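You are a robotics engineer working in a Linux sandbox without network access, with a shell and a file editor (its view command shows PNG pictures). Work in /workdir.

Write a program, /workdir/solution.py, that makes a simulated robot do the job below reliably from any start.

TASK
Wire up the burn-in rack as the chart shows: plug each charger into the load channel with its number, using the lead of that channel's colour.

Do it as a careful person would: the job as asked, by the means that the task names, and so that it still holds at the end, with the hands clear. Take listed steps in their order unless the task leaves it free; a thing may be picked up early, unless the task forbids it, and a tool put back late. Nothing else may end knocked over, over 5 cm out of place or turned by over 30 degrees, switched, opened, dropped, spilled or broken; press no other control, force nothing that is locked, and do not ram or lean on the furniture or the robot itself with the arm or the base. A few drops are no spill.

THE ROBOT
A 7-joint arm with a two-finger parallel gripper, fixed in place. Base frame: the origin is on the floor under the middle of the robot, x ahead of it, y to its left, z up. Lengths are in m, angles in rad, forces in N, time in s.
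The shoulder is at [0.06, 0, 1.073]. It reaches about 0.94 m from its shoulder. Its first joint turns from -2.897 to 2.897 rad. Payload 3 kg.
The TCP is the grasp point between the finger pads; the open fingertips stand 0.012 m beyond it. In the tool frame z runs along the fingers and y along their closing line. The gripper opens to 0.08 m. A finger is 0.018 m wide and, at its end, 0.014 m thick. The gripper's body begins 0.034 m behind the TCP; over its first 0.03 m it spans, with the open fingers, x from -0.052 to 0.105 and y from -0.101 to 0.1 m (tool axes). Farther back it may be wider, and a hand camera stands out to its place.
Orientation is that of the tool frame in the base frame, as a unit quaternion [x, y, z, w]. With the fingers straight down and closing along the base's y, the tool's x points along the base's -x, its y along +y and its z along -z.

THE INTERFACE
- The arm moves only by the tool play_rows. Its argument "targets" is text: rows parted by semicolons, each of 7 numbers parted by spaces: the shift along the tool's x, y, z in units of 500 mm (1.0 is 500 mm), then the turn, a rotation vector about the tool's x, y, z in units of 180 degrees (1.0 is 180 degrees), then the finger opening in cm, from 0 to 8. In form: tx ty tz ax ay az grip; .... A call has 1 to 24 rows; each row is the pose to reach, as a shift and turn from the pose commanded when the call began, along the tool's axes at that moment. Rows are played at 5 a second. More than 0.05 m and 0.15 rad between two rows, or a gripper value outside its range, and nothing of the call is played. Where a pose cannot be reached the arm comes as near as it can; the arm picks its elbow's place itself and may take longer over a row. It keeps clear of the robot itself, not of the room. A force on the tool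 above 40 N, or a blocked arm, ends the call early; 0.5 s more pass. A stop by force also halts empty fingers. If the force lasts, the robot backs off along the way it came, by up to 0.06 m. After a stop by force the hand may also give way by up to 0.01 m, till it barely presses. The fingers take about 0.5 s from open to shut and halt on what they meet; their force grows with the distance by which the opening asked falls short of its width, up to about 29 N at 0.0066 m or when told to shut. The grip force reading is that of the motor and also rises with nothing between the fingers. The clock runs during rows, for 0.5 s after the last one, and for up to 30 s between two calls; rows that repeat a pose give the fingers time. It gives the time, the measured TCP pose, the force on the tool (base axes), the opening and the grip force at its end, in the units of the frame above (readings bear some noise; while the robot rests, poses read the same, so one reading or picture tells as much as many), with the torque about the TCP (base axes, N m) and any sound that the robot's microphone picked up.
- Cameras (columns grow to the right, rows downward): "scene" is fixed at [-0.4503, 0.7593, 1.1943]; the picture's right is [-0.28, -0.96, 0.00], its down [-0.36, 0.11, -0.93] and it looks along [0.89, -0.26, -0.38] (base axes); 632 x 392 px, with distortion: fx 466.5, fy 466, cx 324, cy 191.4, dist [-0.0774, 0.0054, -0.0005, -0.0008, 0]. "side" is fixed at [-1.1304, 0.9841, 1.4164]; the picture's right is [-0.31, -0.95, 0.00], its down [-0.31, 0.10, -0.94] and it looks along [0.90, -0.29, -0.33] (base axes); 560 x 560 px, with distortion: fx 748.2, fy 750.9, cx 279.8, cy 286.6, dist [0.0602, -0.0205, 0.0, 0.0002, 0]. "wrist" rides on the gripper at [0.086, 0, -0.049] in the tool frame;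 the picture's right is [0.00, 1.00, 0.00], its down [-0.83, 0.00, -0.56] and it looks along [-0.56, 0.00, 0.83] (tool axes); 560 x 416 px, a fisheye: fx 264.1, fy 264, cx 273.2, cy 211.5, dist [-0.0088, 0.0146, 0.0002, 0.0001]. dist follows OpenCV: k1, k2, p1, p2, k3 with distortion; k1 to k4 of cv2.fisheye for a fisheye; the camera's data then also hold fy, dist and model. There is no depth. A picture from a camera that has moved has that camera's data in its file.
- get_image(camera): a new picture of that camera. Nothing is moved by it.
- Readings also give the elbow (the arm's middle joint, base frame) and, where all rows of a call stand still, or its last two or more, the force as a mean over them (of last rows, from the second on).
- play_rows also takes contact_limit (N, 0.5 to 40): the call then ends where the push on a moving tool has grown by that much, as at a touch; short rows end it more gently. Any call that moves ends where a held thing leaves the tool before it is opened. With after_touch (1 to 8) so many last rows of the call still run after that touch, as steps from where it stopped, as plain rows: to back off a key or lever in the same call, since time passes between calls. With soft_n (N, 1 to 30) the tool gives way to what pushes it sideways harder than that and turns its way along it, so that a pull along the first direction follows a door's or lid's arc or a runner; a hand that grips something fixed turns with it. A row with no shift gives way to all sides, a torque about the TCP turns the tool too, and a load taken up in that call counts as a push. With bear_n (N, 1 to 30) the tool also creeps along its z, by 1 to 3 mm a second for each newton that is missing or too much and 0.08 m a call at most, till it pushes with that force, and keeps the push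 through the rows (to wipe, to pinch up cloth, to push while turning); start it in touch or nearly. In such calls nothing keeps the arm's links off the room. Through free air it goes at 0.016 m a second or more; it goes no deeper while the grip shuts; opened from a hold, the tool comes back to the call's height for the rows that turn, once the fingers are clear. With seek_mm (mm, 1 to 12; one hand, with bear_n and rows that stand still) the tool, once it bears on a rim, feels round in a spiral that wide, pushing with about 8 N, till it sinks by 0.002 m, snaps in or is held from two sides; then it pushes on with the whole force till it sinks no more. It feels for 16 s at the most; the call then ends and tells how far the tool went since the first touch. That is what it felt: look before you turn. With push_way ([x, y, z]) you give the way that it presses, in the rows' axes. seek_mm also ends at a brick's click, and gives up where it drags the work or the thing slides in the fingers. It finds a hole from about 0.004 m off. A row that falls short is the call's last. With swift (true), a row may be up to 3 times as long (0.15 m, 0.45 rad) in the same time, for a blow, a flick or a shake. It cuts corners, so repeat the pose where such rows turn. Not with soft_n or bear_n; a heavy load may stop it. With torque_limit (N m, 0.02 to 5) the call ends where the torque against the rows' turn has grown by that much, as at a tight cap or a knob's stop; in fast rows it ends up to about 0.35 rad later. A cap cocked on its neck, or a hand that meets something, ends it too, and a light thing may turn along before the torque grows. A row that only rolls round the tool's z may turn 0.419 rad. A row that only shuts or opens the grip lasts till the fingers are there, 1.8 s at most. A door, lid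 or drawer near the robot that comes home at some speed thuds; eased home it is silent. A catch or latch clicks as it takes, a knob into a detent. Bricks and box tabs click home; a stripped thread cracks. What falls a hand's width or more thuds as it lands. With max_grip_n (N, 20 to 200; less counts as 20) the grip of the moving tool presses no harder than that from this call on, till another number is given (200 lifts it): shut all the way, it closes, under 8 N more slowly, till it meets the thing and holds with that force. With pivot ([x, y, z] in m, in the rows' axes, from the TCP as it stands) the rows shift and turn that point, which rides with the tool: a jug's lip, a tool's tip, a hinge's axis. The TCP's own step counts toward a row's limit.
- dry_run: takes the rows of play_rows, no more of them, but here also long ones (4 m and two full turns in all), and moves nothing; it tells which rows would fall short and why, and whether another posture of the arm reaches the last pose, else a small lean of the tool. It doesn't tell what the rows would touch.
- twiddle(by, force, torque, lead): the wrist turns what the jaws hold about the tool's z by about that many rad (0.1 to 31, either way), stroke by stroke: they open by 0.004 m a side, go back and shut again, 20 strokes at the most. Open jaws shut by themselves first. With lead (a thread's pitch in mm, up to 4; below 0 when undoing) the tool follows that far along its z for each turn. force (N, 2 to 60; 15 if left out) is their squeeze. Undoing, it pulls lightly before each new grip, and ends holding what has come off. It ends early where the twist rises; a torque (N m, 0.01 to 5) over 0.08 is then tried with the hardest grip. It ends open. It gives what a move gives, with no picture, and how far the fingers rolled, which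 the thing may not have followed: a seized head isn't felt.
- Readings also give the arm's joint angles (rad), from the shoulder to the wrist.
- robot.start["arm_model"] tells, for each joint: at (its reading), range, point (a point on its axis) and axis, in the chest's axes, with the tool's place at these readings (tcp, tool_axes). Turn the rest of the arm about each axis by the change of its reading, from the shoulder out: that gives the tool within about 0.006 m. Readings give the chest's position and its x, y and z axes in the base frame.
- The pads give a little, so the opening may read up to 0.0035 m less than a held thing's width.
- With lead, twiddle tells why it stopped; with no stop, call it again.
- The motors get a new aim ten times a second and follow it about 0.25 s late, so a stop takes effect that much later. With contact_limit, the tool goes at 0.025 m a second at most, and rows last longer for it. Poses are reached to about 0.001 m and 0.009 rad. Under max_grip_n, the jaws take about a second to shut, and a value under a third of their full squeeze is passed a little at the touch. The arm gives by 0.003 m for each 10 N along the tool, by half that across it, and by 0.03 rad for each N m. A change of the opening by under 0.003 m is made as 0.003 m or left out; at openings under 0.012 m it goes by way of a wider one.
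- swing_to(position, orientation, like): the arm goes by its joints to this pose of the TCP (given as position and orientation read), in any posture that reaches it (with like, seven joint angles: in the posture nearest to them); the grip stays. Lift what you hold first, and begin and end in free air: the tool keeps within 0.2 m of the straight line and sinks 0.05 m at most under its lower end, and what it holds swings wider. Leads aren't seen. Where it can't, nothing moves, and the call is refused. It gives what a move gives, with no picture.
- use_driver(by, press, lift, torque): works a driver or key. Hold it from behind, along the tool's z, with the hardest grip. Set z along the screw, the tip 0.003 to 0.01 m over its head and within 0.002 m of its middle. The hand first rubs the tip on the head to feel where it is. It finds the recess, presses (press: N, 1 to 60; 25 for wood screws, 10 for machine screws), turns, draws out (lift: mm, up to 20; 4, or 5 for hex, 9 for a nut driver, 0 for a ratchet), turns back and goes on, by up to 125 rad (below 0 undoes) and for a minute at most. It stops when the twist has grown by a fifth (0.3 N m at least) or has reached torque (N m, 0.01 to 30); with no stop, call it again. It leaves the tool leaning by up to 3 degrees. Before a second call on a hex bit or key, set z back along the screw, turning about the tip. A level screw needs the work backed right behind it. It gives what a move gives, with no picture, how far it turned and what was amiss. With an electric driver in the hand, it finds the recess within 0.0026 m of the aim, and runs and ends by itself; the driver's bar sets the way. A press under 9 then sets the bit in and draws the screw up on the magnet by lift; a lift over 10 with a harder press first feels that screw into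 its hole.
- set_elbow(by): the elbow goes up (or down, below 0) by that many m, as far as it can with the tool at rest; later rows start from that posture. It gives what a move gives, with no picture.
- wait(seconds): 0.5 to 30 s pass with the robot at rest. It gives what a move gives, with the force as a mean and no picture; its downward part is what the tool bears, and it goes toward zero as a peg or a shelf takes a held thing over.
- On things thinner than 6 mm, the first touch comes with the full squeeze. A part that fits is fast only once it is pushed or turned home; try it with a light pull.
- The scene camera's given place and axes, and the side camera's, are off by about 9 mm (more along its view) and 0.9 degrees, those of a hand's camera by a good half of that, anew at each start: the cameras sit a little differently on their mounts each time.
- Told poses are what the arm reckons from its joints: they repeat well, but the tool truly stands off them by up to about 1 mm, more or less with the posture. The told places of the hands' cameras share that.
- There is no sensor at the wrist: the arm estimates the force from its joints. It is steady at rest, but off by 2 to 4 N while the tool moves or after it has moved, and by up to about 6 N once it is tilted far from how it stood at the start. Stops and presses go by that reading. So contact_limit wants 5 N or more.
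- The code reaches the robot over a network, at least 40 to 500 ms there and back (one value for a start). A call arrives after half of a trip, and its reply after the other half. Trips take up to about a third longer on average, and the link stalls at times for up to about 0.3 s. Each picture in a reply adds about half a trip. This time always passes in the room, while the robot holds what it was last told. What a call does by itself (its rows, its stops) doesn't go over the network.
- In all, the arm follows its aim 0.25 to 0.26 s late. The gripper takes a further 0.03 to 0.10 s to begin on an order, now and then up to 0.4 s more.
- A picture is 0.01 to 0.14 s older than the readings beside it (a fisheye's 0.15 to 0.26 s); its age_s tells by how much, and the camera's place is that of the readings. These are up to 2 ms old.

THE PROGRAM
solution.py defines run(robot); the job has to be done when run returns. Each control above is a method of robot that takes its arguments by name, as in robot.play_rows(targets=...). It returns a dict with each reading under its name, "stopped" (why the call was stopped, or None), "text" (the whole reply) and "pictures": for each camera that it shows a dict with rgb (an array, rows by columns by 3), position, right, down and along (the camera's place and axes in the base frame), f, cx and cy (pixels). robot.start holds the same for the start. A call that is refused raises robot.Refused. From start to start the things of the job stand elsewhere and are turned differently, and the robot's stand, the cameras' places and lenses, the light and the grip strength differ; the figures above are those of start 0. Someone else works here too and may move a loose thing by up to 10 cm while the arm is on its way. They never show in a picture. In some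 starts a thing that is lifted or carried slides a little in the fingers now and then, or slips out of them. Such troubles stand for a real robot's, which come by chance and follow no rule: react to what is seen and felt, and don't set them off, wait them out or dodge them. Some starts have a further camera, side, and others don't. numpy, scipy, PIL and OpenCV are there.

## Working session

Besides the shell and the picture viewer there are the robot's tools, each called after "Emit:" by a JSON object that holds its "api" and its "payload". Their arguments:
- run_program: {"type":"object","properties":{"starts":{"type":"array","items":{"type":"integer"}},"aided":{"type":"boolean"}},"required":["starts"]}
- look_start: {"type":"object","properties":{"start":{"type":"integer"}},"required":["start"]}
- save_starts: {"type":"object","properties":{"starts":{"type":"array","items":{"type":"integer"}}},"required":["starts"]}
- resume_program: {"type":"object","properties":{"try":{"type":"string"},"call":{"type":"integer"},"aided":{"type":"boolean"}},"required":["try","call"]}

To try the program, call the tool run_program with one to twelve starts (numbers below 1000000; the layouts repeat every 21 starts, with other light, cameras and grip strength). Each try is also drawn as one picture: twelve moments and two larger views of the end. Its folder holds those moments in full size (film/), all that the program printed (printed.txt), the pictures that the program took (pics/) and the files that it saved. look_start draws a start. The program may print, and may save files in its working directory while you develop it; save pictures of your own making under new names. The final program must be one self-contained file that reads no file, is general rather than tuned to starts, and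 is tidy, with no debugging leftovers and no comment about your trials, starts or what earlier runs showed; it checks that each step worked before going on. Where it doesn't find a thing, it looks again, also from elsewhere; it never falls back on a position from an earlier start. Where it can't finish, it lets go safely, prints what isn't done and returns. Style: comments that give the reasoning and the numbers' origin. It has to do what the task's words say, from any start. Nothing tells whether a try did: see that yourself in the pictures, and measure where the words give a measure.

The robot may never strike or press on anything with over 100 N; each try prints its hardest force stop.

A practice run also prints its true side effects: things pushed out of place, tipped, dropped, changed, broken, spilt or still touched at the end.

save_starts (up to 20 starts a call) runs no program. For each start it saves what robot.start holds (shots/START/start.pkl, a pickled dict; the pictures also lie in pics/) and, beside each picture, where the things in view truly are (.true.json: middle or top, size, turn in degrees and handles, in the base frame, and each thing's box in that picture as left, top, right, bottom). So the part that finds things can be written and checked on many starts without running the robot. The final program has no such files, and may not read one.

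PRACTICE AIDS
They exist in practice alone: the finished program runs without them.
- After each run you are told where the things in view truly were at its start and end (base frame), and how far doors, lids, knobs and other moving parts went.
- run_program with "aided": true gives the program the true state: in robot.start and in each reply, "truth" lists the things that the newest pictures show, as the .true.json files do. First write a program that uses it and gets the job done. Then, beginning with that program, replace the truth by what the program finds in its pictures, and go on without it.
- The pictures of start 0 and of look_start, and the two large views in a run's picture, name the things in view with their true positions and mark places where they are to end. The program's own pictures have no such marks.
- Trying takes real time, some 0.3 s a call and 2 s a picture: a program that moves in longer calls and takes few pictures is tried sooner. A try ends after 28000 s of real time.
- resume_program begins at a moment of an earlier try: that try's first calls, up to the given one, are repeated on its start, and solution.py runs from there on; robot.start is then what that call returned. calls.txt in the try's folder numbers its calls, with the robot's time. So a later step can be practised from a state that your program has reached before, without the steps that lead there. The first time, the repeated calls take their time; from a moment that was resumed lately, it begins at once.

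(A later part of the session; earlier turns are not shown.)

```bash
cd /workdir; sed -n 1,260p src/h_job.py
```

```text
# ---------------------------------------------------------------- the job

# At TRAVEL_H the fingertips pass over the wired cords; at HANG_H a whole lead hangs clear of the table.
TRAVEL_H, HOVER_H, HANG_H = 0.14, 0.085, 0.36
# What the opening may read on a flat plug, a barrel plug (flat-on to edge-on) and a cord; the pads give 0.9 mm.
HELD_WIDTH, CORD_WIDTH = ((0.0145, 0.0160), (0.0090, 0.0155)), (0.0014, 0.0040)
# Plugs that are home show a gap of -1 mm, give or take 0.6 mm.
HOME_GAP = 0.0004
# Eight leads take 8 to 12 steps; the rest is for second tries.
MOST_STEPS = 60


def in_loop(at, channel):
    """Whether a plug there would be hemmed in by this channel's cord, which ends as a loop 0.045 to
    either side of its socket and 0.085 out from the bank; the rest is room for the fingers."""
    return -0.075 < at[0] - CHANNEL_U[channel] < 0.06 and at[1] > -0.105


def nearest(sheets, at):
    return min(sheets, key=lambda sheet: abs(sheet.eye[0] - at[0]))


class Job:
    def __init__(self, arm, rack):
        self.arm, self.rack = arm, rack
        self.seated = np.zeros((8, 2), bool)
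        self.setbacks = np.zeros(8, int)
        self.reasons = {}
        self.sheets, self.seized = [], []
        # The held plug: its middle in the tool frame, and the hand's tilt that makes it level.
        self.offset, self.level_tilt = np.zeros(3), 0.0

    # -------- places

    def mouth(self, channel, kind):
        """The middle of the port or socket, and the heading into it."""
        face, height = (self.rack.chargers, PORT_H) if kind == FLAT else (self.rack.bank, SOCKET_H)
        return face.out((CHANNEL_U[channel], 0, height)), face.yaw - np.pi / 2

    def port_stretch(self, channel, kind, tilt):
        mouth, heading = self.mouth(channel, kind)
        return self.arm.stretch(mouth - level(heading) * HOME + UP * 0.01, heading, tilt)

    def hand_fits(self, grip):
        """Whether the hand keeps 4 mm off the rack and the seated barrel plugs. All of these stand on
        the table, so the way straight down is then clear as well."""
        points = grip.at + hand_outline(grip.opening) @ tool_axes(grip.heading, grip.tilt).T
        barrels = [((u - 0.006, -0.045, 0), (u + 0.006, 0, 0.037)) for u in CHANNEL_U[self.seated[:, BARREL]]]
        boxes = np.array([*FIXTURES, UPRIGHT, *barrels])[:, :, None]
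        return np.maximum(boxes[:, 0] - points, points - boxes[:, 1]).max(-1).min() > 0.004

    def best_grip(self, grips, to_insert=None):
        """The cheapest grip that the arm can take, and can also bring to the port of the plug to_insert."""
        arm, options = self.arm, []
        for grip in grips:
            tilt = grip.tilt - (to_insert.pitch if to_insert else 0)
            grip.heading = arm.unwound(grip.at, grip.heading)
            low, high = arm.heading_range(grip.at, WRIST_MARGIN)
            stretch = max(arm.stretch(*grip.station()),
                          self.port_stretch(to_insert.channel, to_insert.kind, tilt) if to_insert else 0)
            if low < grip.heading < high and stretch < FULL_STRETCH:
                # A little tilt keeps the palm off the rack; much of it leaves less of the pads on a plug.
                grip.cost += 2 * abs(tilt - 0.1) + 40 * max(stretch - EASY_STRETCH, 0)
                options.append(grip)
        return next((grip for grip in sorted(options, key=lambda grip: grip.cost) if self.hand_fits(grip)), None)

    def crowding(self, channel, patches, lifted=True):
        """How crowded these patches of the table were at the last scan. The lead's own cord doesn't
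        count, nor do its plugs if it is lifted whole."""
        maps = {sheet: sheet.clutter() for sheet in self.sheets}
        costs = []
        for patch in patches:
            sheet = nearest(self.sheets, patch.reshape(-1, 3).mean(0))
            below, own = sheet.lookup(maps[sheet], patch, 0), sheet.lookup(sheet.owners, patch, BARE) == channel
            costs.append(30 * ((below == LUMP) & ~(own & lifted)).mean() + 8 * ((below == CORD) & ~own).mean())
        return np.array(costs)

    def free_spot(self, plug):
        """A place near the plug where it can lie, pointing at the rack, with room for the fingers."""
        spots = plane(plug.at[0] + np.arange(-0.12, 0.121, 0.01), np.arange(-0.17, -0.055, 0.01), 0.005).reshape(-1, 3)
        spots = spots[(np.linalg.norm(spots - plug.at, axis=1) > 0.04) & (abs(spots[:, 0]) < 0.42)]
        room = plane(np.arange(-0.028, 0.028, 0.001), np.arange(-0.024, 0.024, 0.001), 0)
        costs = [10 * np.linalg.norm(spot - plug.at) + 5 * any(in_loop(spot + 0.02 * AHEAD, k) for k in range(8))
                 + 100 * max(self.arm.stretch(spot + UP * 0.01, 0.0, 0.3) - EASY_STRETCH, 0) for spot in spots]
        return spots[(costs + self.crowding(plug.channel, (spot + room for spot in spots), lifted=False)).argmin()]

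    def free_lane(self, channel):
        """The middle of the clearest lane for a lead, between the wired loops and the table's edge."""
        middles = plane(np.arange(-0.18, 0.181, 0.02), (-0.13, -0.16), 0).reshape(-1, 3)
        room = plane(np.arange(-0.05, 0.05, 0.002), np.arange(-0.03, 0.03, 0.002), 0)
        costs = sum(self.crowding(channel, (middle + (u, 0, 0) + room for middle in middles)) for u in (-0.12, 0, 0.12))
        return middles[(costs + abs(middles[:, 0])).argmin()]

    def free_landing(self, channel):
        """Where a hanging lead's barrel plug is best set down, and what speaks against it. It falls over away
        from the bank, its heading 3.45 give or take 0.2, and 4 more for each metre that it lands to the right
        of its channel; the wrist has to be able to follow. After a setback another side is preferred."""
        arm, shifts = self.arm, np.arange(-0.1, 0.061, 0.01)
        spots = plane(CHANNEL_U[channel] + shifts, -0.177, 0)
        room = plane(np.arange(-0.03, 0.042, 0.001), np.arange(-0.035, 0.035, 0.001), 0)
        costs = 6 * abs(shifts + 0.02 - 0.05 * np.sin(2 * self.setbacks[channel]))
        for i, spot in enumerate(spots):
            heading = arm.unwound(spot, 3.45 + 4 * shifts[i])
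            costs[i] += 3 * abs(heading - np.clip(heading, *arm.heading_range(spot, 0.5)))
        costs += self.crowding(channel, (spot + room for spot in spots))
        return spots[costs.argmin()], costs.min()

    # -------- looking

    def travel(self, at, heading=0.0, tilt=0.0):
        """Go up, across and down, so as not to sweep through cords."""
        arm = self.arm
        height = max(TRAVEL_H, min(arm.at[2], at[2]))
        stations = [(arm.at * (1, 1, 0) + UP * height, arm.heading, arm.tilt)] if arm.at[2] < height - 0.01 else []
        stations += [(at * (1, 1, 0) + UP * height, heading, tilt)] if at[2] < height else []
        if not arm.move(*stations, (at, heading, tilt), hold=2):
            raise Trouble("the hand was stopped on its way")

    def sheet_from(self, station, middle, reach):
        self.travel(*station)
        return Sheet(self.arm.look(), middle, reach)

    def loose(self, channel):
        return tuple(kind for kind in (FLAT, BARREL) if not self.seated[channel, kind])

    def scan(self):
        """Look over the whole table. Gives the loose plugs, each from the view most nearly above it."""
        places = np.array([-0.33, -0.11, 0.11, 0.33]) * (1 if self.arm.at[0] < 0 else -1)
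        # After a setback the places differ, so that a misleading view isn't repeated.
        places = places + 0.03 * np.sin(2 * self.setbacks.sum())
        self.arm.grip, self.sheets, found = 0.03, [], {}
        for u in places:
            sheet = self.sheet_from(self.arm.within_reach((u, -0.12, 0.17), 0.0, 0.0), np.array([u, 0]), (0.18, 0.3))
            self.sheets.append(sheet)
            for channel in np.flatnonzero(~self.seated.all(1)):
                for kind, plug in sheet.plugs(channel, self.loose(channel)).items():
                    found.setdefault((channel, kind), []).append((plug.misfit + abs(plug.at[0] - sheet.eye[0]), plug))
        return {key: min(seen, key=lambda entry: entry[0])[1] for key, seen in found.items()}

    def look_for(self, channel, kind, near):
        """A view from beside the place; with the one from above it also shows the plug's height."""
        for side in (1, -1):
            u = near[0] - side * np.copysign(0.07, near[0]) * (-1) ** self.setbacks[channel]
            station = self.arm.within_reach((u, min(near[1] + 0.06, -0.06), 0.15), 0.0, 0.0)
            sheet = self.sheet_from(station, near, 0.15)
            plug = sheet.plugs(channel, self.loose(channel)).get(kind)
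            if plug:
                return sheet, plug
        raise Trouble("its %s plug isn't in sight" % KINDS[kind])

    def look_down(self, grip):
        self.arm.grip = 0.03
        return self.sheet_from(grip.station(HOVER_H - grip.at[2]), grip.at, 0.13)

    def look_at_ports(self, u):
        """From here the camera looks straight down on the sockets, and past the open fingers at the ports."""
        arm = self.arm
        at, heading, tilt = arm.within_reach((u, 0.07, 0.16), 0.0, 0.0)
        if arm.at[2] < TRAVEL_H:  # the cord may have looped up round the fingers: leave it straight upward
            self.travel(arm.at * (1, 1, 0) + UP * 0.21, heading, arm.tilt)
            self.travel(*arm.within_reach(at + UP * 0.04, heading, tilt))
        arm.grip = 0.08
        self.travel(at, heading, tilt)
        view = arm.look()
        self.rack.follow([view])
        return view

    def gap(self, view, channel, kind):
        return standing_out(view, *self.mouth(channel, kind), channel, kind)

    # -------- handling

    def carry(self, *stations, **options):
        if not self.arm.move(*stations, **options) or self.arm.width < CORD_WIDTH[0]:
            raise Trouble("the hand was stopped, or lost what it held")
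        if np.linalg.norm(self.arm.at - stations[-1][0]) > 0.015:
            raise Trouble("the arm fell short")

    def settle(self, *stations):
        """The last station is played twice, which brings the error from 1 mm to 0.3 mm."""
        self.carry(*stations, step=0.02, hold=2)
        self.carry(stations[-1], hold=2)

    def lower(self, station):
        """Go down to a station, the last 14 mm (more than a plug is high) gently. Gives the miss."""
        arm, (at, heading, tilt) = self.arm, station
        self.carry((at + UP * 0.014, heading, tilt), step=0.03, hold=1)
        free = arm.force[2]
        arm.move(station, step=0.002, hold=1, contact_limit=12)
        miss = np.linalg.norm(arm.at - at)
        if arm.force[2] - free > 5:  # the arm gives 0.3 mm per newton along the tool
            arm.shift(UP * (arm.force[2] - free - 2) * 0.0003)
        return miss

    def shut(self, widths):
        if not self.arm.shift(np.zeros(3), hold=2, grip=0.0) or not widths[0] < self.arm.width < widths[1]:
            raise Trouble("the fingers shut to %.4f m" % self.arm.width)

    def shut_on(self, grip, widths):
        self.arm.grip = grip.opening
        # The estimate of the force can jump in free air, so a stop is given a second try.
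        if all(self.lower(grip.station()) > 0.0035 for _ in range(2)):
            raise Trouble("the fingers didn't get down")
        self.shut(widths)

    def note_hold(self, at, pitch=0.0):
        self.offset, self.level_tilt = (at - self.arm.at) @ self.arm.axes * (1, 0, 1), self.arm.tilt - pitch

    def open(self):
        self.arm.shift(np.zeros(3), hold=2, grip=min(self.arm.width + 0.011, 0.03))

    def release(self):
        self.open()
        self.arm.shift(UP * 0.06, rows=3)

    def take(self, channel, kind, near, to_insert=True):
        """Grip a loose plug. A flat one that can't be gripped as it lies is drawn to a better place first."""
        for _ in range(4):
            beside, plug = self.look_for(channel, kind, near)
            grip = self.best_grip(plug_grips(beside, plug), to_insert and plug)
            if grip:
                above = self.look_down(grip)
                now = above.plugs(channel, self.loose(channel)).get(kind)
                if not now or np.linalg.norm(now.at - plug.at) > 0.008:
                    near = (now or plug).at
                    continue
                plug = fit_plug([beside, above], now)
                grip = self.best_grip(plug_grips(above, plug), to_insert and plug)
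            if grip:
                self.shut_on(grip, HELD_WIDTH[kind])
                self.note_hold(plug.at, plug.pitch)
                return plug
            if kind == BARREL:
                break
            near = self.drag(beside, plug)
        raise Trouble("its %s plug can't be gripped" % KINDS[kind])

    def choose(self, grips_on, sheets):
        """The best of the grips that grips_on finds on these sheets, chosen again from right above it."""
        for closer in (True, False):
            grip = self.best_grip(grip for sheet in sheets for grip in grips_on(sheet))
            if not grip:
                raise Trouble("there is no room to grip its lead")
            sheets = [self.look_down(grip)] if closer else []
        return grip

    def drag(self, sheet, plug):
        """Draw a plug to a free spot by the cord behind it. Gives that spot."""
        grip = self.choose(lambda seen: cord_grips(seen, plug.channel, seen.trace(plug, 0.11)[4::2], [plug.at]), [sheet])
        self.shut_on(grip, CORD_WIDTH)
        spot = self.free_spot(plug)
        goal = spot - AHEAD * np.linalg.norm((plug.at - grip.at)[:2])
        goal[1], goal[2] = max(goal[1], -0.21), grip.at[2]
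        self.carry(grip.station(0.015), (goal + UP * 0.015, 0.0, grip.tilt), step=0.012)
        self.lower((goal + UP * CORD_THICK, 0.0, grip.tilt))
        self.release()
        return spot

    def seize(self, channel):
        """Grip a lead by whatever part can be had; by choice not where that was tried before."""
```

```bash
cd /workdir; sed -n 260,510p src/h_job.py
```

```text
        """Grip a lead by whatever part can be had; by choice not where that was tried before."""
        def grips_on(sheet):
            for grip in lead_grips(sheet, channel):
                grip.cost += 10 * abs(grip.at[0] - sheet.middle[0])
                grip.cost += 4 * sum(np.linalg.norm(grip.at - at) < 0.015 for at in self.seized)
                yield grip

        grip = self.choose(grips_on, self.sheets)
        self.seized.append(grip.at)
        self.shut_on(grip, (CORD_WIDTH[0], grip.opening))
        self.note_hold(self.arm.at * (1, 1, 0) + UP * 0.005)

    def put_down(self, spot, heading):
        """Lay the held plug level on the table, or on a cord that may be there."""
        arm, tilt = self.arm, self.level_tilt
        at = spot * (1, 1, 0) + UP * 0.008 - tool_axes(heading, tilt) @ self.offset
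        height = UP * max(arm.at[2], 0.04)
        self.carry((arm.at * (1, 1, 0) + height, arm.heading, arm.tilt), (at * (1, 1, 0) + height, heading, tilt),
                   step=0.015)
        self.lower((at, heading, tilt))
        self.release()

    def hang(self, over, heading):
        """Lift the held lead till it hangs free, and bring it over a point of the table."""
        arm, tilt = self.arm, self.level_tilt
        self.carry((arm.at + UP * 0.03, arm.heading, arm.tilt),
                   arm.within_reach((arm.at[0], -0.13, HANG_H), 0.0, tilt), step=0.025)
        self.carry(arm.within_reach((over[0], over[1], HANG_H), heading, tilt), step=0.025, hold=3)

    def lay_out(self, channel):
        """Lay the held lead along a free lane, to the left and to the right by turns. Untwisted like
        this, its cord also tips over a flat plug that stood on edge."""
        middle, heading = self.free_lane(channel), np.pi / 2 * (-1) ** self.setbacks[channel]
        self.hang(middle - 0.08 * level(heading), heading)
        at, heading, tilt = self.arm.within_reach(middle + 0.12 * level(heading) + UP * 0.04, heading, self.level_tilt)
        self.carry((at, heading, tilt), step=0.015)
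        self.put_down(at, heading)

    # -------- plugging

    def seat_grip(self, channel, kind):
        """The grip on a plug that sits in its port: 5 mm behind its middle, in case it isn't quite home."""
        mouth, heading = self.mouth(channel, kind)
        tilt = next((tilt for tilt in TILTS[1:] if self.port_stretch(channel, kind, tilt) < EASY_STRETCH), TILTS[-1])
        return Grip(mouth - level(heading) * (HOME + 0.005), heading, tilt, WIDTH[kind] + 0.014, mouth[2] - 0.004, 0)

    def brushing(self, again):
        """The way to a socket, from the poised place. Cords hang down the bank's face and would be pinched
        under the plug's shoulder: the lead's own up to 0.04 left of its charger, the next one's a pitch
        further right. So the plug comes down between the two and brushes the nearer one aside."""
        between = np.clip(self.rack.chargers.origin[0] + 0.01, -0.02, 0.024)
        side = np.copysign(0.016, -between) * (-1) ** again
        return [(between, -0.015, 0.07), (between, -0.004, 0), (side, -0.001, 0)]

    def push_home(self, channel, kind, lead_in):
        """Bring the held plug before its port and push it in. True if it snapped home, and is let go."""
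        arm, (mouth, heading) = self.arm, self.mouth(channel, kind)
        way, tilt = level(heading), self.level_tilt
        poised = (mouth - way * POISED - tool_axes(heading, tilt) @ self.offset, heading, tilt)
        self.settle(*((poised[0] + by, heading, tilt) for by in lead_in), poised)
        push = Push(arm, mouth, heading)
        push.straight(POISED - HOME)
        if not push.home and (push.seek(4) or push.seek(8)):
            push.rock()
        push.ease()
        self.seated[channel, kind] = push.home
        if push.home:
            self.release()
        else:
            self.draw_out()
        return self.seated[channel, kind]

    def draw_out(self):
        """Draw the held plug straight back from its port, and up over the neighbours' cords."""
        arm = self.arm
        self.carry((arm.at - level(arm.heading) * 0.025, arm.heading, arm.tilt), step=0.003)
        self.carry((arm.at - AHEAD * 0.02 + UP * 0.03, 0.0, arm.tilt), step=0.015)

    def grip_seated(self, channel, kind):
        grip, (mouth, heading) = self.seat_grip(channel, kind), self.mouth(channel, kind)
        self.arm.grip = grip.opening
        self.travel(*grip.station(0.045))
        try:
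            self.shut_on(grip, HELD_WIDTH[kind])
        except Trouble:
            self.seated[channel, kind] = self.arm.width > WIDTH[kind] - 0.003
            self.release()
            raise
        self.note_hold(mouth - level(heading) * HOME)

    def unplug(self, channel, kind):
        self.grip_seated(channel, kind)
        self.seated[channel, kind] = False
        self.draw_out()

    def press(self, channel, kind, gap):
        self.grip_seated(channel, kind)
        push = Push(self.arm, *self.mouth(channel, kind))
        push.straight(gap + 0.001)
        push.ease()
        self.release()

    def inspect(self):
        """Look along the rack, two channels at a time. A plug that stands out is pressed home, and one
        that isn't there counts as loose again."""
        self.arm.sounds.clear()
        for pair in np.arange(8).reshape(4, 2):
            view = self.look_at_ports(CHANNEL_U[pair].mean())
            for channel, kind in itertools.product(pair, (FLAT, BARREL)):
                gap = self.gap(view, channel, kind)
                if self.seated[channel, kind] and gap > (HOME_GAP if kind == FLAT else 2 * HOME_GAP):
                    with contextlib.suppress(Trouble):
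                        self.press(channel, kind, min(gap, METAL))

    def plug_flat(self, channel):
        """The lead, held by its flat plug, is set down along its channel: the barrel plug lands near the
        table's edge, pointing away from the bank, with the cord over the bank behind it."""
        (u, face, _), tilt = self.mouth(channel, FLAT)[0], self.level_tilt
        landing, _ = self.free_landing(channel)
        self.hang(landing + AHEAD * 0.037, 0.0)
        self.carry((landing + (0, 0.057, 0.26), 0.0, tilt), ((u, face - 0.065, 0.13), 0.0, tilt), step=0.02)
        if not self.push_home(channel, FLAT, [(0, -0.012, 0)]):
            self.lay_out(channel)
            raise Trouble("its flat plug didn't go in")
        self.plug_barrel(channel, landing)

    def plug_barrel(self, channel, near):
        """The plug is turned round well above the table, so that the cord falls into a loop."""
        arm, plug = self.arm, self.take(channel, BARREL, near)
        above, heading = np.array([CHANNEL_U[channel], -0.06, 0.11]), arm.heading
        self.carry((arm.at + UP * 0.02, heading, arm.tilt), (above - AHEAD * 0.06, heading, self.level_tilt), step=0.025)
        for attempt in range(3):
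            self.carry((above, 0.0, self.level_tilt), hold=2)
            self.rack.follow([arm.look()])
            if not self.push_home(channel, BARREL, self.brushing(attempt + self.setbacks[channel])):
                self.carry((above, 0.0, self.level_tilt), step=0.015)
                self.put_down(plug.at + AHEAD * 0.02, heading)
                raise Trouble("its barrel plug didn't go in")
            # A plug snaps 3.5 mm short of home, so it can do so with a cord pinched under it.
            if attempt == 2 or self.gap(self.look_at_ports(above[0]), channel, BARREL) < HOME_GAP * (1 + 2 * attempt):
                break
            self.unplug(channel, BARREL)

    # -------- the steps, and their order

    def wire(self, channel, near):
        self.take(channel, FLAT, near)
        self.plug_flat(channel)

    def move_aside(self, channel, near):
        self.put_down(self.free_spot(self.take(channel, FLAT, near, to_insert=False)), 0.0)

    def rehang(self, channel):
        """For a barrel plug that can't be had where it lies: start the lead again from its flat plug."""
        self.setbacks[channel] += 1
        self.unplug(channel, FLAT)
        self.plug_flat(channel)

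    def lay_anew(self, channel):
        """For a flat plug that can't be had where it lies: lift the lead by any part and lay it out."""
        self.setbacks[channel] += 1
        if self.seated[channel, BARREL]:
            self.unplug(channel, BARREL)
        else:
            self.seize(channel)
        self.lay_out(channel)

    def awkwardness(self, plug, plugs):
        """What speaks against taking this flat plug now: cords across its lead, no room to grip it, or none
        to set its barrel plug down."""
        sheet, crossed = nearest(self.sheets, plug.at), set()
        for end in (plugs.get((plug.channel, kind)) for kind in (FLAT, BARREL)):
            trail = sheet.trace(end, 0.135) if end else []
            owners = [int(sheet.lookup(sheet.owners, at, BARE)) for at, _ in trail]
            crossed |= {owner for owner in owners if owner < BARE and owner != plug.channel}
        grip = self.best_grip(plug_grips(sheet, plug), plug)
        return 12 * len(crossed) + (grip.cost if grip else 6) + 2 * self.free_landing(plug.channel)[1]

    def next_step(self):
        """The next step, its channel and what else it needs. A lead that is begun or was dropped lies
        across the others' way and comes first, unless it keeps failing; each third try starts it anew."""
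        plugs = self.scan()
        left = np.flatnonzero(~self.seated.all(1))
        left = left[self.setbacks[left] // 4 == min(self.setbacks[left] // 4)]
        flats = {}
        for channel in left:
            anew, flat, barrel = self.setbacks[channel] % 3 == 2, *(plugs.get((channel, k)) for k in (FLAT, BARREL))
            if self.seated[channel, FLAT]:
                return (self.plug_barrel, channel, barrel.at) if barrel and not anew else (self.rehang, channel)
            if flat and not anew and not self.seated[channel, BARREL]:
                flats[channel] = flat
            elif self.setbacks[channel]:
                return self.lay_anew, channel
        if not flats:
            return self.lay_anew, left[0]
        costs = {channel: self.awkwardness(plug, plugs) for channel, plug in flats.items()}
        in_way = {k: [other for other in flats if other != k and in_loop(flats[other].at, k)] for k in flats}
        channel = min(flats, key=lambda k: costs[k] + sum(5 + costs[other] for other in in_way[k]))
        if in_way[channel]:
            channel = min(in_way[channel], key=costs.get)
            return self.move_aside, channel, flats[channel].at
        return self.wire, channel, flats[channel].at

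    def let_go(self):
        """Open the hand after a step has failed; what it holds in the air is set down first."""
        arm = self.arm
        if arm.grip == 0 and arm.width > CORD_WIDTH[0] and arm.at[2] > 0.06:
            with contextlib.suppress(Trouble, arm.robot.Refused):
                self.put_down(np.array([np.clip(arm.at[0], -0.3, 0.3), -0.12, 0]), arm.heading)
        self.release()

    def work(self):
        for _ in range(MOST_STEPS):
            channel = None
            try:
                self.arm.unwind()
                if self.seated.all() or "pop" in self.arm.sounds:
                    self.inspect()
                if self.seated.all():
                    break
                step, channel, *details = self.next_step()
                step(channel, *details)
            except (Trouble, self.arm.robot.Refused) as trouble:
                if channel is not None:
                    self.setbacks[channel] += 1
                    self.reasons[channel] = trouble
                self.let_go()
        self.arm.move((self.arm.at + UP * 0.05, self.arm.heading, self.arm.tilt), (OVERVIEW, 0.0, 0.0))


def run(robot):
    arm = Arm(robot)
    try:
        job = Job(arm, survey(arm))
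    except (Trouble, robot.Refused) as trouble:
        print("Nothing is wired: %s." % trouble)
        return
    job.work()
    for channel in np.flatnonzero(~job.seated.all(1)):
        print("Channel %d (%s) isn't wired: %s." % (channel + 1, COLOURS[channel],
                                                  job.reasons.get(channel, "no tries were left")))
```

```bash
cd /workdir; python3 fin3.py runs/029_start43 runs/029_start52 runs/029_start53 runs/029_start54 runs/029_start55 runs/029_start56; for s in 43 52 53 54 55 56 57 58 59 60 61 62; do echo "== $s"; cat runs/029_start$s/printed.txt | cut -c1-900; grep -E "< gap" runs/029_start$s/log.txt | tail -16 | awk '{printf "%s ", $3*1000} END {print ""}'; done
```

```text
== 43
sim 987 real 1436 cpu 61 move_aside move_aside [#161 plug_barrel: its barrel plug didn't go in] swing drag
-2 -1 -1.5 -1 -2.5 -0.5 -2 -0.5 -2 -2 -2 -0.5 -2.5 -1 -2.5 -0.5 
== 52
sim 1478 real 2099 cpu 111 swing move_aside unplug move_aside move_aside [#232 take: its barrel plug can't be gripped] [#244 take: its barrel plug can't be gripped] unplug rehang press move_aside [#441 plug_barrel: its barrel plug didn't go in] [#481 plug_barrel: its barrel plug didn't go in] unplug rehang press swing drag [#720 plug_barrel: its barrel plug didn't go in] press
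-1 -1 -0.5 1 -0.5 -1 -0.5 -1 -1 -1.5 -1 -1 -1.5 -0.5 -1.5 -0.5 
== 53
sim 1234 real 1566 cpu 78 swing move_aside move_aside swing move_aside [#236 choose: there is no room to grip its lead] [#259 shut_on: the fingers shut to 0.0014 m] lay_anew swing
-2 -1 -1.5 -1 -1.5 -0.5 -1.5 -0.5 -1 -2 -1 -0.5 -1 -1 -2 -0.5 
== 54
sim 922 real 1303 cpu 55 move_aside [#197 plug_flat: the hand was stopped, or lost what it held] unplug swing press swing swing
-0.5 -1.5 0 -1.5 -0.5 -0.5 -0.5 -1 -1 -1.5 -1 -3 -1 -0.5 -1 -0.5 
== 55
sim 957 real 1455 cpu 74 swing move_aside move_aside swing swing drag [#428 shut_on: the fingers shut to 0.0010 m] [#445 shut_on: the fingers shut to 0.0014 m] lay_anew
-1.5 -1.5 -1 -1.5 -1 -0.5 -1 0 -0.5 -1.5 -0.5 -0.5 -1 -0.5 -1 0 
== 56
sim 1100 real 1495 cpu 65 [#109 plug_flat: its flat plug didn't go in] swing swing swing
-1.5 -1 -1 0.5 -1 -1 -1 -1 -1 -2 -1 -0.5 -1 -0.5 -1.5 0.5 
== 57
sim 1141 real 1699 cpu 61 swing [#82 plug_barrel: its barrel plug didn't go in] unplug unplug press [#269 plug_barrel: its barrel plug didn't go in] swing swing press
-2 2 -0.5 0.5 -1 -0.5 -1 -1 -1.5 -2 0 -0.5 -1 -1 -1.5 0 
== 58
sim 833 real 1229 cpu 55 move_aside swing swing
-1 -1.5 -0.5 -1 -1 -0.5 -1 -0.5 0 -1.5 -1 -0.5 -1 -1 -1.5 0 
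== 59
sim 1492 real 1819 cpu 93 move_aside move_aside [#164 choose: there is no room to grip its lead] [#176 choose: there is no room to grip its lead] [#191 shut_on: the fingers shut to 0.0000 m] swing [#393 plug_barrel: its barrel plug didn't go in] unplug lay_anew lay_anew [#564 shut_on: the fingers shut to 0.0171 m] [#581 shut_on: the fingers shut to 0.0171 m] lay_anew
-1 -1 -0.5 -1.5 -1 0 -1 -0.5 -1 -1.5 -0.5 -0.5 -1.5 -1 -1.5 0 
== 60
sim 1256 real 1824 cpu 94 move_aside unplug move_aside swing [#295 shut_on: the fingers didn't get down] [#312 shut_on: the fingers shut to 0.0202 m] lay_anew swing swing [#504 look_for: its flat plug isn't in sight] [#518 look_for: its flat plug isn't in sight] lay_anew [#554 look_for: its flat plug isn't in sight] [#568 look_for: its flat plug isn't in sight] lay_anew lay_anew swing
-1.5 -1.5 -1 -1.5 -1 -1 -0.5 -0.5 -0.5 -2 -1 -0.5 -1 -0.5 -1.5 0 
== 61
sim 1148 real 1683 cpu 67 [#76 plug_barrel: its barrel plug didn't go in] move_aside swing unplug swing
-1.5 0 -1 -1.5 -2 -0.5 -2 -0.5 -1 -1 -1 -1 -1 -0.5 -1 0 
== 62
sim 879 real 1289 cpu 59 drag move_aside swing swing
-0.5 -1.5 -0.5 -1.5 -0.5 -1 -0.5 -1.5 -1 -1.5 -1 -1 -1.5 -0.5 -2 0 
```

View /workdir/v/a.png

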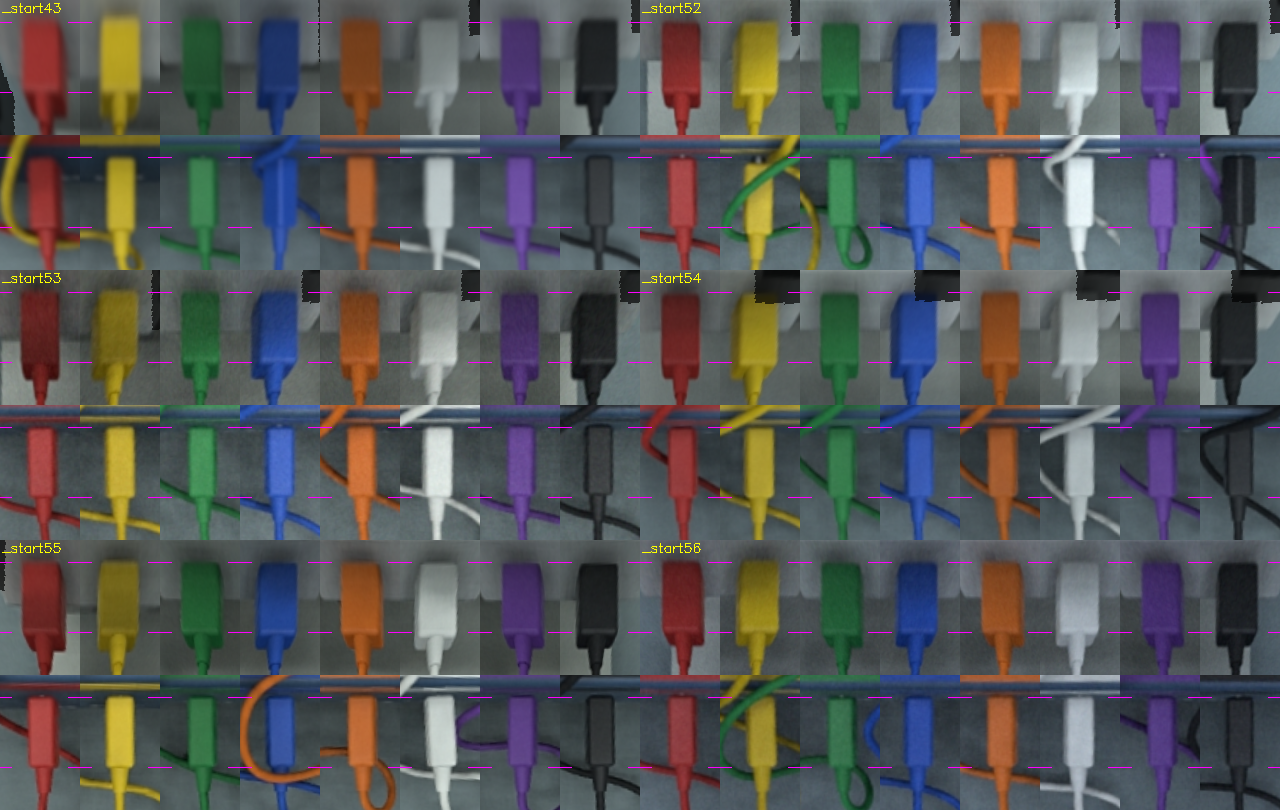

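```bash
cd /workdir; python3 fin3.py runs/029_start57 runs/029_start58 runs/029_start59 runs/029_start60 runs/029_start61 runs/029_start62; f(){ n=$(grep -n "^ *#$2 " runs/029_start$1/log.txt | cut -d: -f1); s=$(head -$n runs/029_start$1/log.txt | grep -n "> push_home" | tail -1 | cut -d: -f1); echo "=== $1 $2"; sed -n "$((s-22)),${n}p" runs/029_start$1/log.txt | sed -e 's/ Q \[[^]]*\]//' -e 's/stopped in row \([0-9]*\): the force on the tool changed.*/TOUCH\1/' | cut -c1-230; }; f 57 82; f 61 76
```

```text
=== 57 82
         < look_for ['S', 'P(black barrel [0.1447, -0.1903, 0.0075] h2.91 p0.00 r0.61 m0.06)']
         #48 t84 24 at [145.1, -186.1, 140.0] miss 0.6 h2.92 t0.10 q7 -2.75 F [-2.7, 2.1, -1.1] w 0.0299 
         #49 t86 4 at [146.2, -186.2, 85.2] miss 0.6 h2.91 t0.10 q7 -2.78 F [-0.1, 0.5, 0.2] w 0.0299 
         look w016 [0.1464, -0.1858, 0.0851] t 85.7
         > look_for 7 1 [0.1494, -0.1821, 0.0065] 
           #51 t91 24 at [84.1, -127.8, 149.2] miss 1.0 h0.24 t0.01 q7 0.11 F [-0.1, -0.4, -1.5] w 0.0299 
           #52 t93 4 at [80.3, -121.6, 149.7] miss 1.1 h0.01 t0.00 q7 0.35 F [0.1, -1.0, -1.4] w 0.0299 
           look w017 [0.0804, -0.1214, 0.1495] t 92.7
         < look_for ['S', 'P(black barrel [0.1453, -0.1897, 0.0068] h2.93 p0.00 r0.31 m0.09)']
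         #54 t98 24 at [145.6, -186.2, 140.5] miss 1.0 h2.93 t0.10 q7 -2.78 F [-0.3, -1.4, -0.7] w 0.0299 
         #55 t100 4 at [146.7, -185.6, 85.1] miss 0.5 h2.93 t0.10 q7 -2.79 F [-1.0, 1.4, 0.1] w 0.0299 
         look w018 [0.1466, -0.1856, 0.0853] t 99.7
         > shut_on G([0.1491, -0.1796, 0.0145] h2.89 t0.20 o0.0259 f0.0010 c0.06) [0.009, 0.0155] 
           #57 t101 3 at [149.5, -180.2, 27.5] miss 1.3 h2.89 t0.20 q7 -2.89 F [-0.5, 0.5, -0.7] w 0.026 
           #58 t104 8 at [149.2, -179.8, 15.0] miss 0.5 h2.89 t0.20 q7 -2.91 F [-0.6, -0.3, -1.4] w 0.026 {'contact_limit': 12}
           #59 t105 3 at [149.2, -179.8, 15.3] miss 0.3 h2.89 t0.20 q7 -2.90 F [-0.4, 0.1, -0.8] w 0.0099 
       < take P(black barrel [0.1478, -0.1849, 0.0059] h2.89 p0.13 r0.35 m0.12)
       #60 t107 6 at [217.1, -119.6, 109.6] miss 0.6 h2.89 t0.07 q7 -2.91 F [-1.8, -0.4, -1.1] w 0.0099 
       #61 t112 24 at [216.8, -60.1, 110.2] miss 0.3 h0.01 t0.07 q7 -0.19 F [-1.3, -2.4, -0.3] w 0.0099 
       #62 t113 2 at [216.6, -60.1, 110.3] miss 0.5 h-0.00 t0.07 q7 -0.16 F [-1.1, -1.3, -1.6] w 0.0099 
       look w019 [0.2166, -0.0598, 0.11] t 113.0
       edges 0.1435 95 bank [0.0001, -0.0004, 0.0, 0.0032]
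       > push_home 7 1 [[0.01, -0.015, 0.07], [0.01, -0.004, 0], [-0.016, -0.001, 0]] 
         #64 t116 10 at [215.5, -34.8, 39.5] miss 3.8 h0.00 t0.06 q7 -0.34 F [-3.7, -9.7, -0.6] w 0.0099 
         #65 t117 3 at [216.5, -34.6, 39.8] miss 3.1 h0.01 t0.06 q7 -0.34 F [-6.2, -14.3, -1.5] w 0.0099 
         #66 t121 24 at [218.7, -24.0, 42.3] miss 9.0 h0.00 t0.06 q7 -0.33 F [-0.8, -2.7, -2.1] w 0.0099 {'contact_limit': 24} TOUCH18
         #67 t122 1 at [219.9, -24.3, 43.5] miss 1.7 h0.00 t0.07 q7 -0.33 F [-1.1, -2.1, -1.2] w 0.0099 
         #68 t123 2 at [219.3, -26.3, 43.5] miss 1.2 h0.00 t0.07 q7 -0.33 F [-0.9, -0.2, -1.0] w 0.0099 
         #69 t140 6 at [220.2, -23.6, 42.7] miss 2.9 h0.00 t0.06 q7 -0.30 F [-0.5, -7.9, -0.6] w 0.0099 {'seek_mm': 4, 'bear_n': 24} the tool went since the first touch: [0.0009, -0.0004, 0.0]
         #70 t141 1 at [220.2, -23.6, 42.7] miss 0.0 h0.00 t0.06 q7 -0.30 F [-1.5, -10.1, 0.8] w 0.0099 
         #71 t142 2 at [220.9, -24.0, 42.9] miss 2.7 h0.00 t0.07 q7 -0.30 F [-1.1, -2.8, -2.3] w 0.0099 
         #72 t159 6 at [227.2, -23.5, 41.5] miss 6.5 h-0.00 t0.07 q7 -0.30 F [-0.6, -8.3, -0.6] w 0.0099 {'seek_mm': 8, 'bear_n': 24} the tool went since the first touch: [0.0045, -0.0041, -0.0011]
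         #73 t160 1 at [227.2, -23.5, 41.5] miss 0.0 h-0.00 t0.07 q7 -0.30 F [-0.1, -9.3, 2.9] w 0.0099 
         #74 t163 9 at [226.9, -46.1, 41.4] miss 2.5 h-0.00 t0.08 q7 -0.33 F [-2.5, 1.1, -2.7] w 0.0099 
         #75 t164 3 at [227.1, -66.0, 71.2] miss 0.3 h-0.00 t0.08 q7 -0.28 F [-0.4, 1.1, -2.1] w 0.0099 
       < push_home False
       #76 t165 3 at [215.8, -60.0, 109.9] miss 1.2 h0.00 t0.07 q7 -0.14 F [-0.4, -1.5, -2.6] w 0.0099 
       > put_down [0.1478, -0.1649, 0.0059] 2.8894 
         #77 t170 24 at [151.7, -156.5, 110.9] miss 1.0 h2.77 t0.07 q7 -2.64 F [-0.7, 1.0, -0.5] w 0.0099 
         #78 t171 1 at [149.1, -160.7, 109.1] miss 0.9 h2.89 t0.07 q7 -2.75 F [0.1, 1.6, -1.5] w 0.0099 
         #79 t173 4 at [148.9, -160.9, 32.4] miss 0.5 h2.89 t0.07 q7 -2.82 F [-0.2, -0.9, -1.6] w 0.0099 
         #80 t175 9 at [148.7, -160.1, 22.5] miss 4.6 h2.89 t0.07 q7 -2.82 F [-0.4, 0.9, 0.8] w 0.0099 {'contact_limit': 12} TOUCH9
         #81 t179 3 at [148.7, -160.3, 22.5] miss 0.1 h2.89 t0.07 q7 -2.82 F [-0.4, 0.9, 0.1] w 0.0209 
         #82 t180 3 at [149.3, -160.6, 82.6] miss 0.7 h2.89 t0.07 q7 -2.77 F [-0.9, 0.1, -0.9] w 0.0209 
=== 61 76
       #44 t92 3 at [217.1, 74.9, 121.0] miss 1.1 h-0.00 t0.04 q7 0.04 F [1.0, 0.7, 1.2] w 0.0263 
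       #45 t93 3 at [217.1, 75.4, 181.2] miss 0.5 h-0.00 t0.04 q7 0.04 F [1.2, 1.7, -1.6] w 0.0263 
     < push_home True
     > plug_barrel 7 [0.177, -0.177, 0.0] 
       > take 7 1 [0.177, -0.177, 0.0] 
         > look_for 7 1 [0.177, -0.177, 0.0] 
           #46 t96 8 at [107.6, -116.5, 150.6] miss 1.0 h-0.01 t0.00 q7 0.32 F [1.8, 1.8, -2.2] w 0.0263 
           look w015 [0.1074, -0.1169, 0.1505] t 95.5
         < look_for ['S', 'P(black barrel [0.167, -0.1721, 0.0076] h3.06 p0.00 r0.69 m0.07)']
         #48 t102 24 at [164.9, -166.2, 140.4] miss 0.3 h2.94 t0.10 q7 -2.80 F [0.2, 2.9, -1.3] w 0.0302 
         #49 t104 5 at [167.7, -167.5, 85.2] miss 0.6 h3.05 t0.10 q7 -2.93 F [0.9, 1.4, 0.8] w 0.0302 
         look w016 [0.1673, -0.1679, 0.0852] t 103.8
         > shut_on G([0.169, -0.1642, 0.0145] h3.07 t0.20 o0.0255 f0.0010 c0.06) [0.009, 0.0155] 
           #51 t106 3 at [169.7, -164.1, 27.9] miss 0.9 h3.07 t0.20 q7 -3.04 F [0.2, 1.2, 1.4] w 0.0252 
           #52 t109 8 at [169.1, -163.8, 14.9] miss 0.6 h3.07 t0.20 q7 -3.05 F [0.8, 1.2, 1.3] w 0.0252 {'contact_limit': 12}
           #53 t110 3 at [169.0, -163.7, 15.2] miss 0.3 h3.07 t0.20 q7 -3.05 F [0.6, 1.6, 2.2] w 0.0101 
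       < take P(black barrel [0.1686, -0.1695, 0.0057] h3.07 p0.07 r0.29 m0.12)
       #54 t112 5 at [216.4, -120.6, 110.3] miss 0.9 h3.07 t0.13 q7 -3.05 F [0.8, 0.0, -1.8] w 0.0101 
       #55 t118 24 at [216.4, -62.2, 108.9] miss 1.3 h0.13 t0.13 q7 -0.33 F [1.0, 1.4, 2.2] w 0.0101 
       #56 t120 3 at [217.4, -60.0, 110.1] miss 0.4 h-0.00 t0.13 q7 -0.17 F [0.8, 2.5, -0.4] w 0.0101 
       look w017 [0.2174, -0.0603, 0.1102] t 119.5
       edges 0.3723 70 bank [0.0019, -0.0143, 0.0, 0.0923]
       > push_home 7 1 [[0.0099, -0.015, 0.07], [0.0099, -0.004, 0], [-0.016, -0.001, 0]] 
         #58 t123 11 at [219.4, -31.3, 39.0] miss 4.6 h0.10 t0.12 q7 -0.50 F [-3.2, -11.9, -0.8] w 0.0101 
         #59 t125 3 at [220.3, -30.9, 39.2] miss 4.0 h0.09 t0.12 q7 -0.51 F [-4.6, -19.9, -1.3] w 0.0101 
         #60 t130 24 at [221.6, -7.6, 42.4] miss 6.3 h0.08 t0.13 q7 -0.47 F [0.4, -8.0, 1.4] w 0.0104 {'contact_limit': 24}
         #61 t132 1 at [221.6, -7.4, 42.4] miss 0.2 h0.08 t0.13 q7 -0.47 F [0.5, -7.4, 1.3] w 0.0104 
         #62 t133 2 at [221.4, -7.9, 43.3] miss 2.7 h0.08 t0.14 q7 -0.48 F [-0.5, 0.8, -1.0] w 0.0104 
         #63 t150 6 at [221.8, -5.7, 40.5] miss 3.6 h0.08 t0.14 q7 -0.47 F [-1.1, -6.8, -0.4] w 0.0104 {'seek_mm': 4, 'bear_n': 24} the tool went since the first touch: [0.0017, -0.0002, -0.0026]
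         #64 t151 1 at [221.8, -5.7, 40.4] miss 0.1 h0.08 t0.14 q7 -0.47 F [2.6, -7.1, 3.6] w 0.0104 
         #65 t153 2 at [220.4, -6.7, 39.4] miss 2.8 h0.09 t0.14 q7 -0.48 F [1.4, 0.3, -0.6] w 0.0104 
         #66 t170 6 at [219.0, -5.8, 39.1] miss 1.7 h0.08 t0.14 q7 -0.49 F [0.1, -6.2, 0.2] w 0.0104 {'seek_mm': 8, 'bear_n': 24} the tool went since the first touch: [0.0001, 0.0014, -0.0001]
         #67 t171 1 at [219.0, -5.8, 39.1] miss 0.0 h0.08 t0.14 q7 -0.49 F [1.3, -3.7, 4.1] w 0.0104 
         #68 t174 9 at [220.6, -28.9, 38.0] miss 2.2 h0.08 t0.14 q7 -0.48 F [-0.3, 2.0, 0.4] w 0.0104 
         #69 t175 3 at [220.4, -48.9, 67.9] miss 0.2 h0.00 t0.14 q7 -0.35 F [-0.5, 3.7, -1.5] w 0.0104 
       < push_home False
       #70 t177 3 at [217.1, -60.5, 109.9] miss 0.5 h-0.00 t0.13 q7 -0.17 F [0.8, 1.7, -1.6] w 0.0104 
       > put_down [0.1686, -0.1495, 0.0057] 3.0698 
         #71 t182 24 at [172.9, -137.5, 110.3] miss 0.4 h2.82 t0.13 q7 -2.77 F [0.6, 1.3, 1.5] w 0.0104 
         #72 t184 2 at [168.4, -144.3, 110.0] miss 0.6 h3.07 t0.13 q7 -2.95 F [1.3, 1.9, -1.3] w 0.0104 
         #73 t186 4 at [169.7, -143.1, 33.9] miss 2.5 h3.08 t0.13 q7 -3.05 F [1.8, 2.8, 5.4] w 0.0104 
         #74 t188 10 at [169.6, -140.9, 31.0] miss 13.6 h3.08 t0.12 q7 -3.05 F [1.2, 0.4, -1.3] w 0.0104 {'contact_limit': 12} TOUCH6
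         #75 t190 3 at [169.6, -140.8, 31.1] miss 0.1 h3.08 t0.12 q7 -3.05 F [1.2, 0.2, -0.9] w 0.0213 
         #76 t191 3 at [170.1, -141.1, 91.8] miss 0.9 h3.08 t0.12 q7 -2.98 F [-0.2, 3.5, -0.4] w 0.0213 
```

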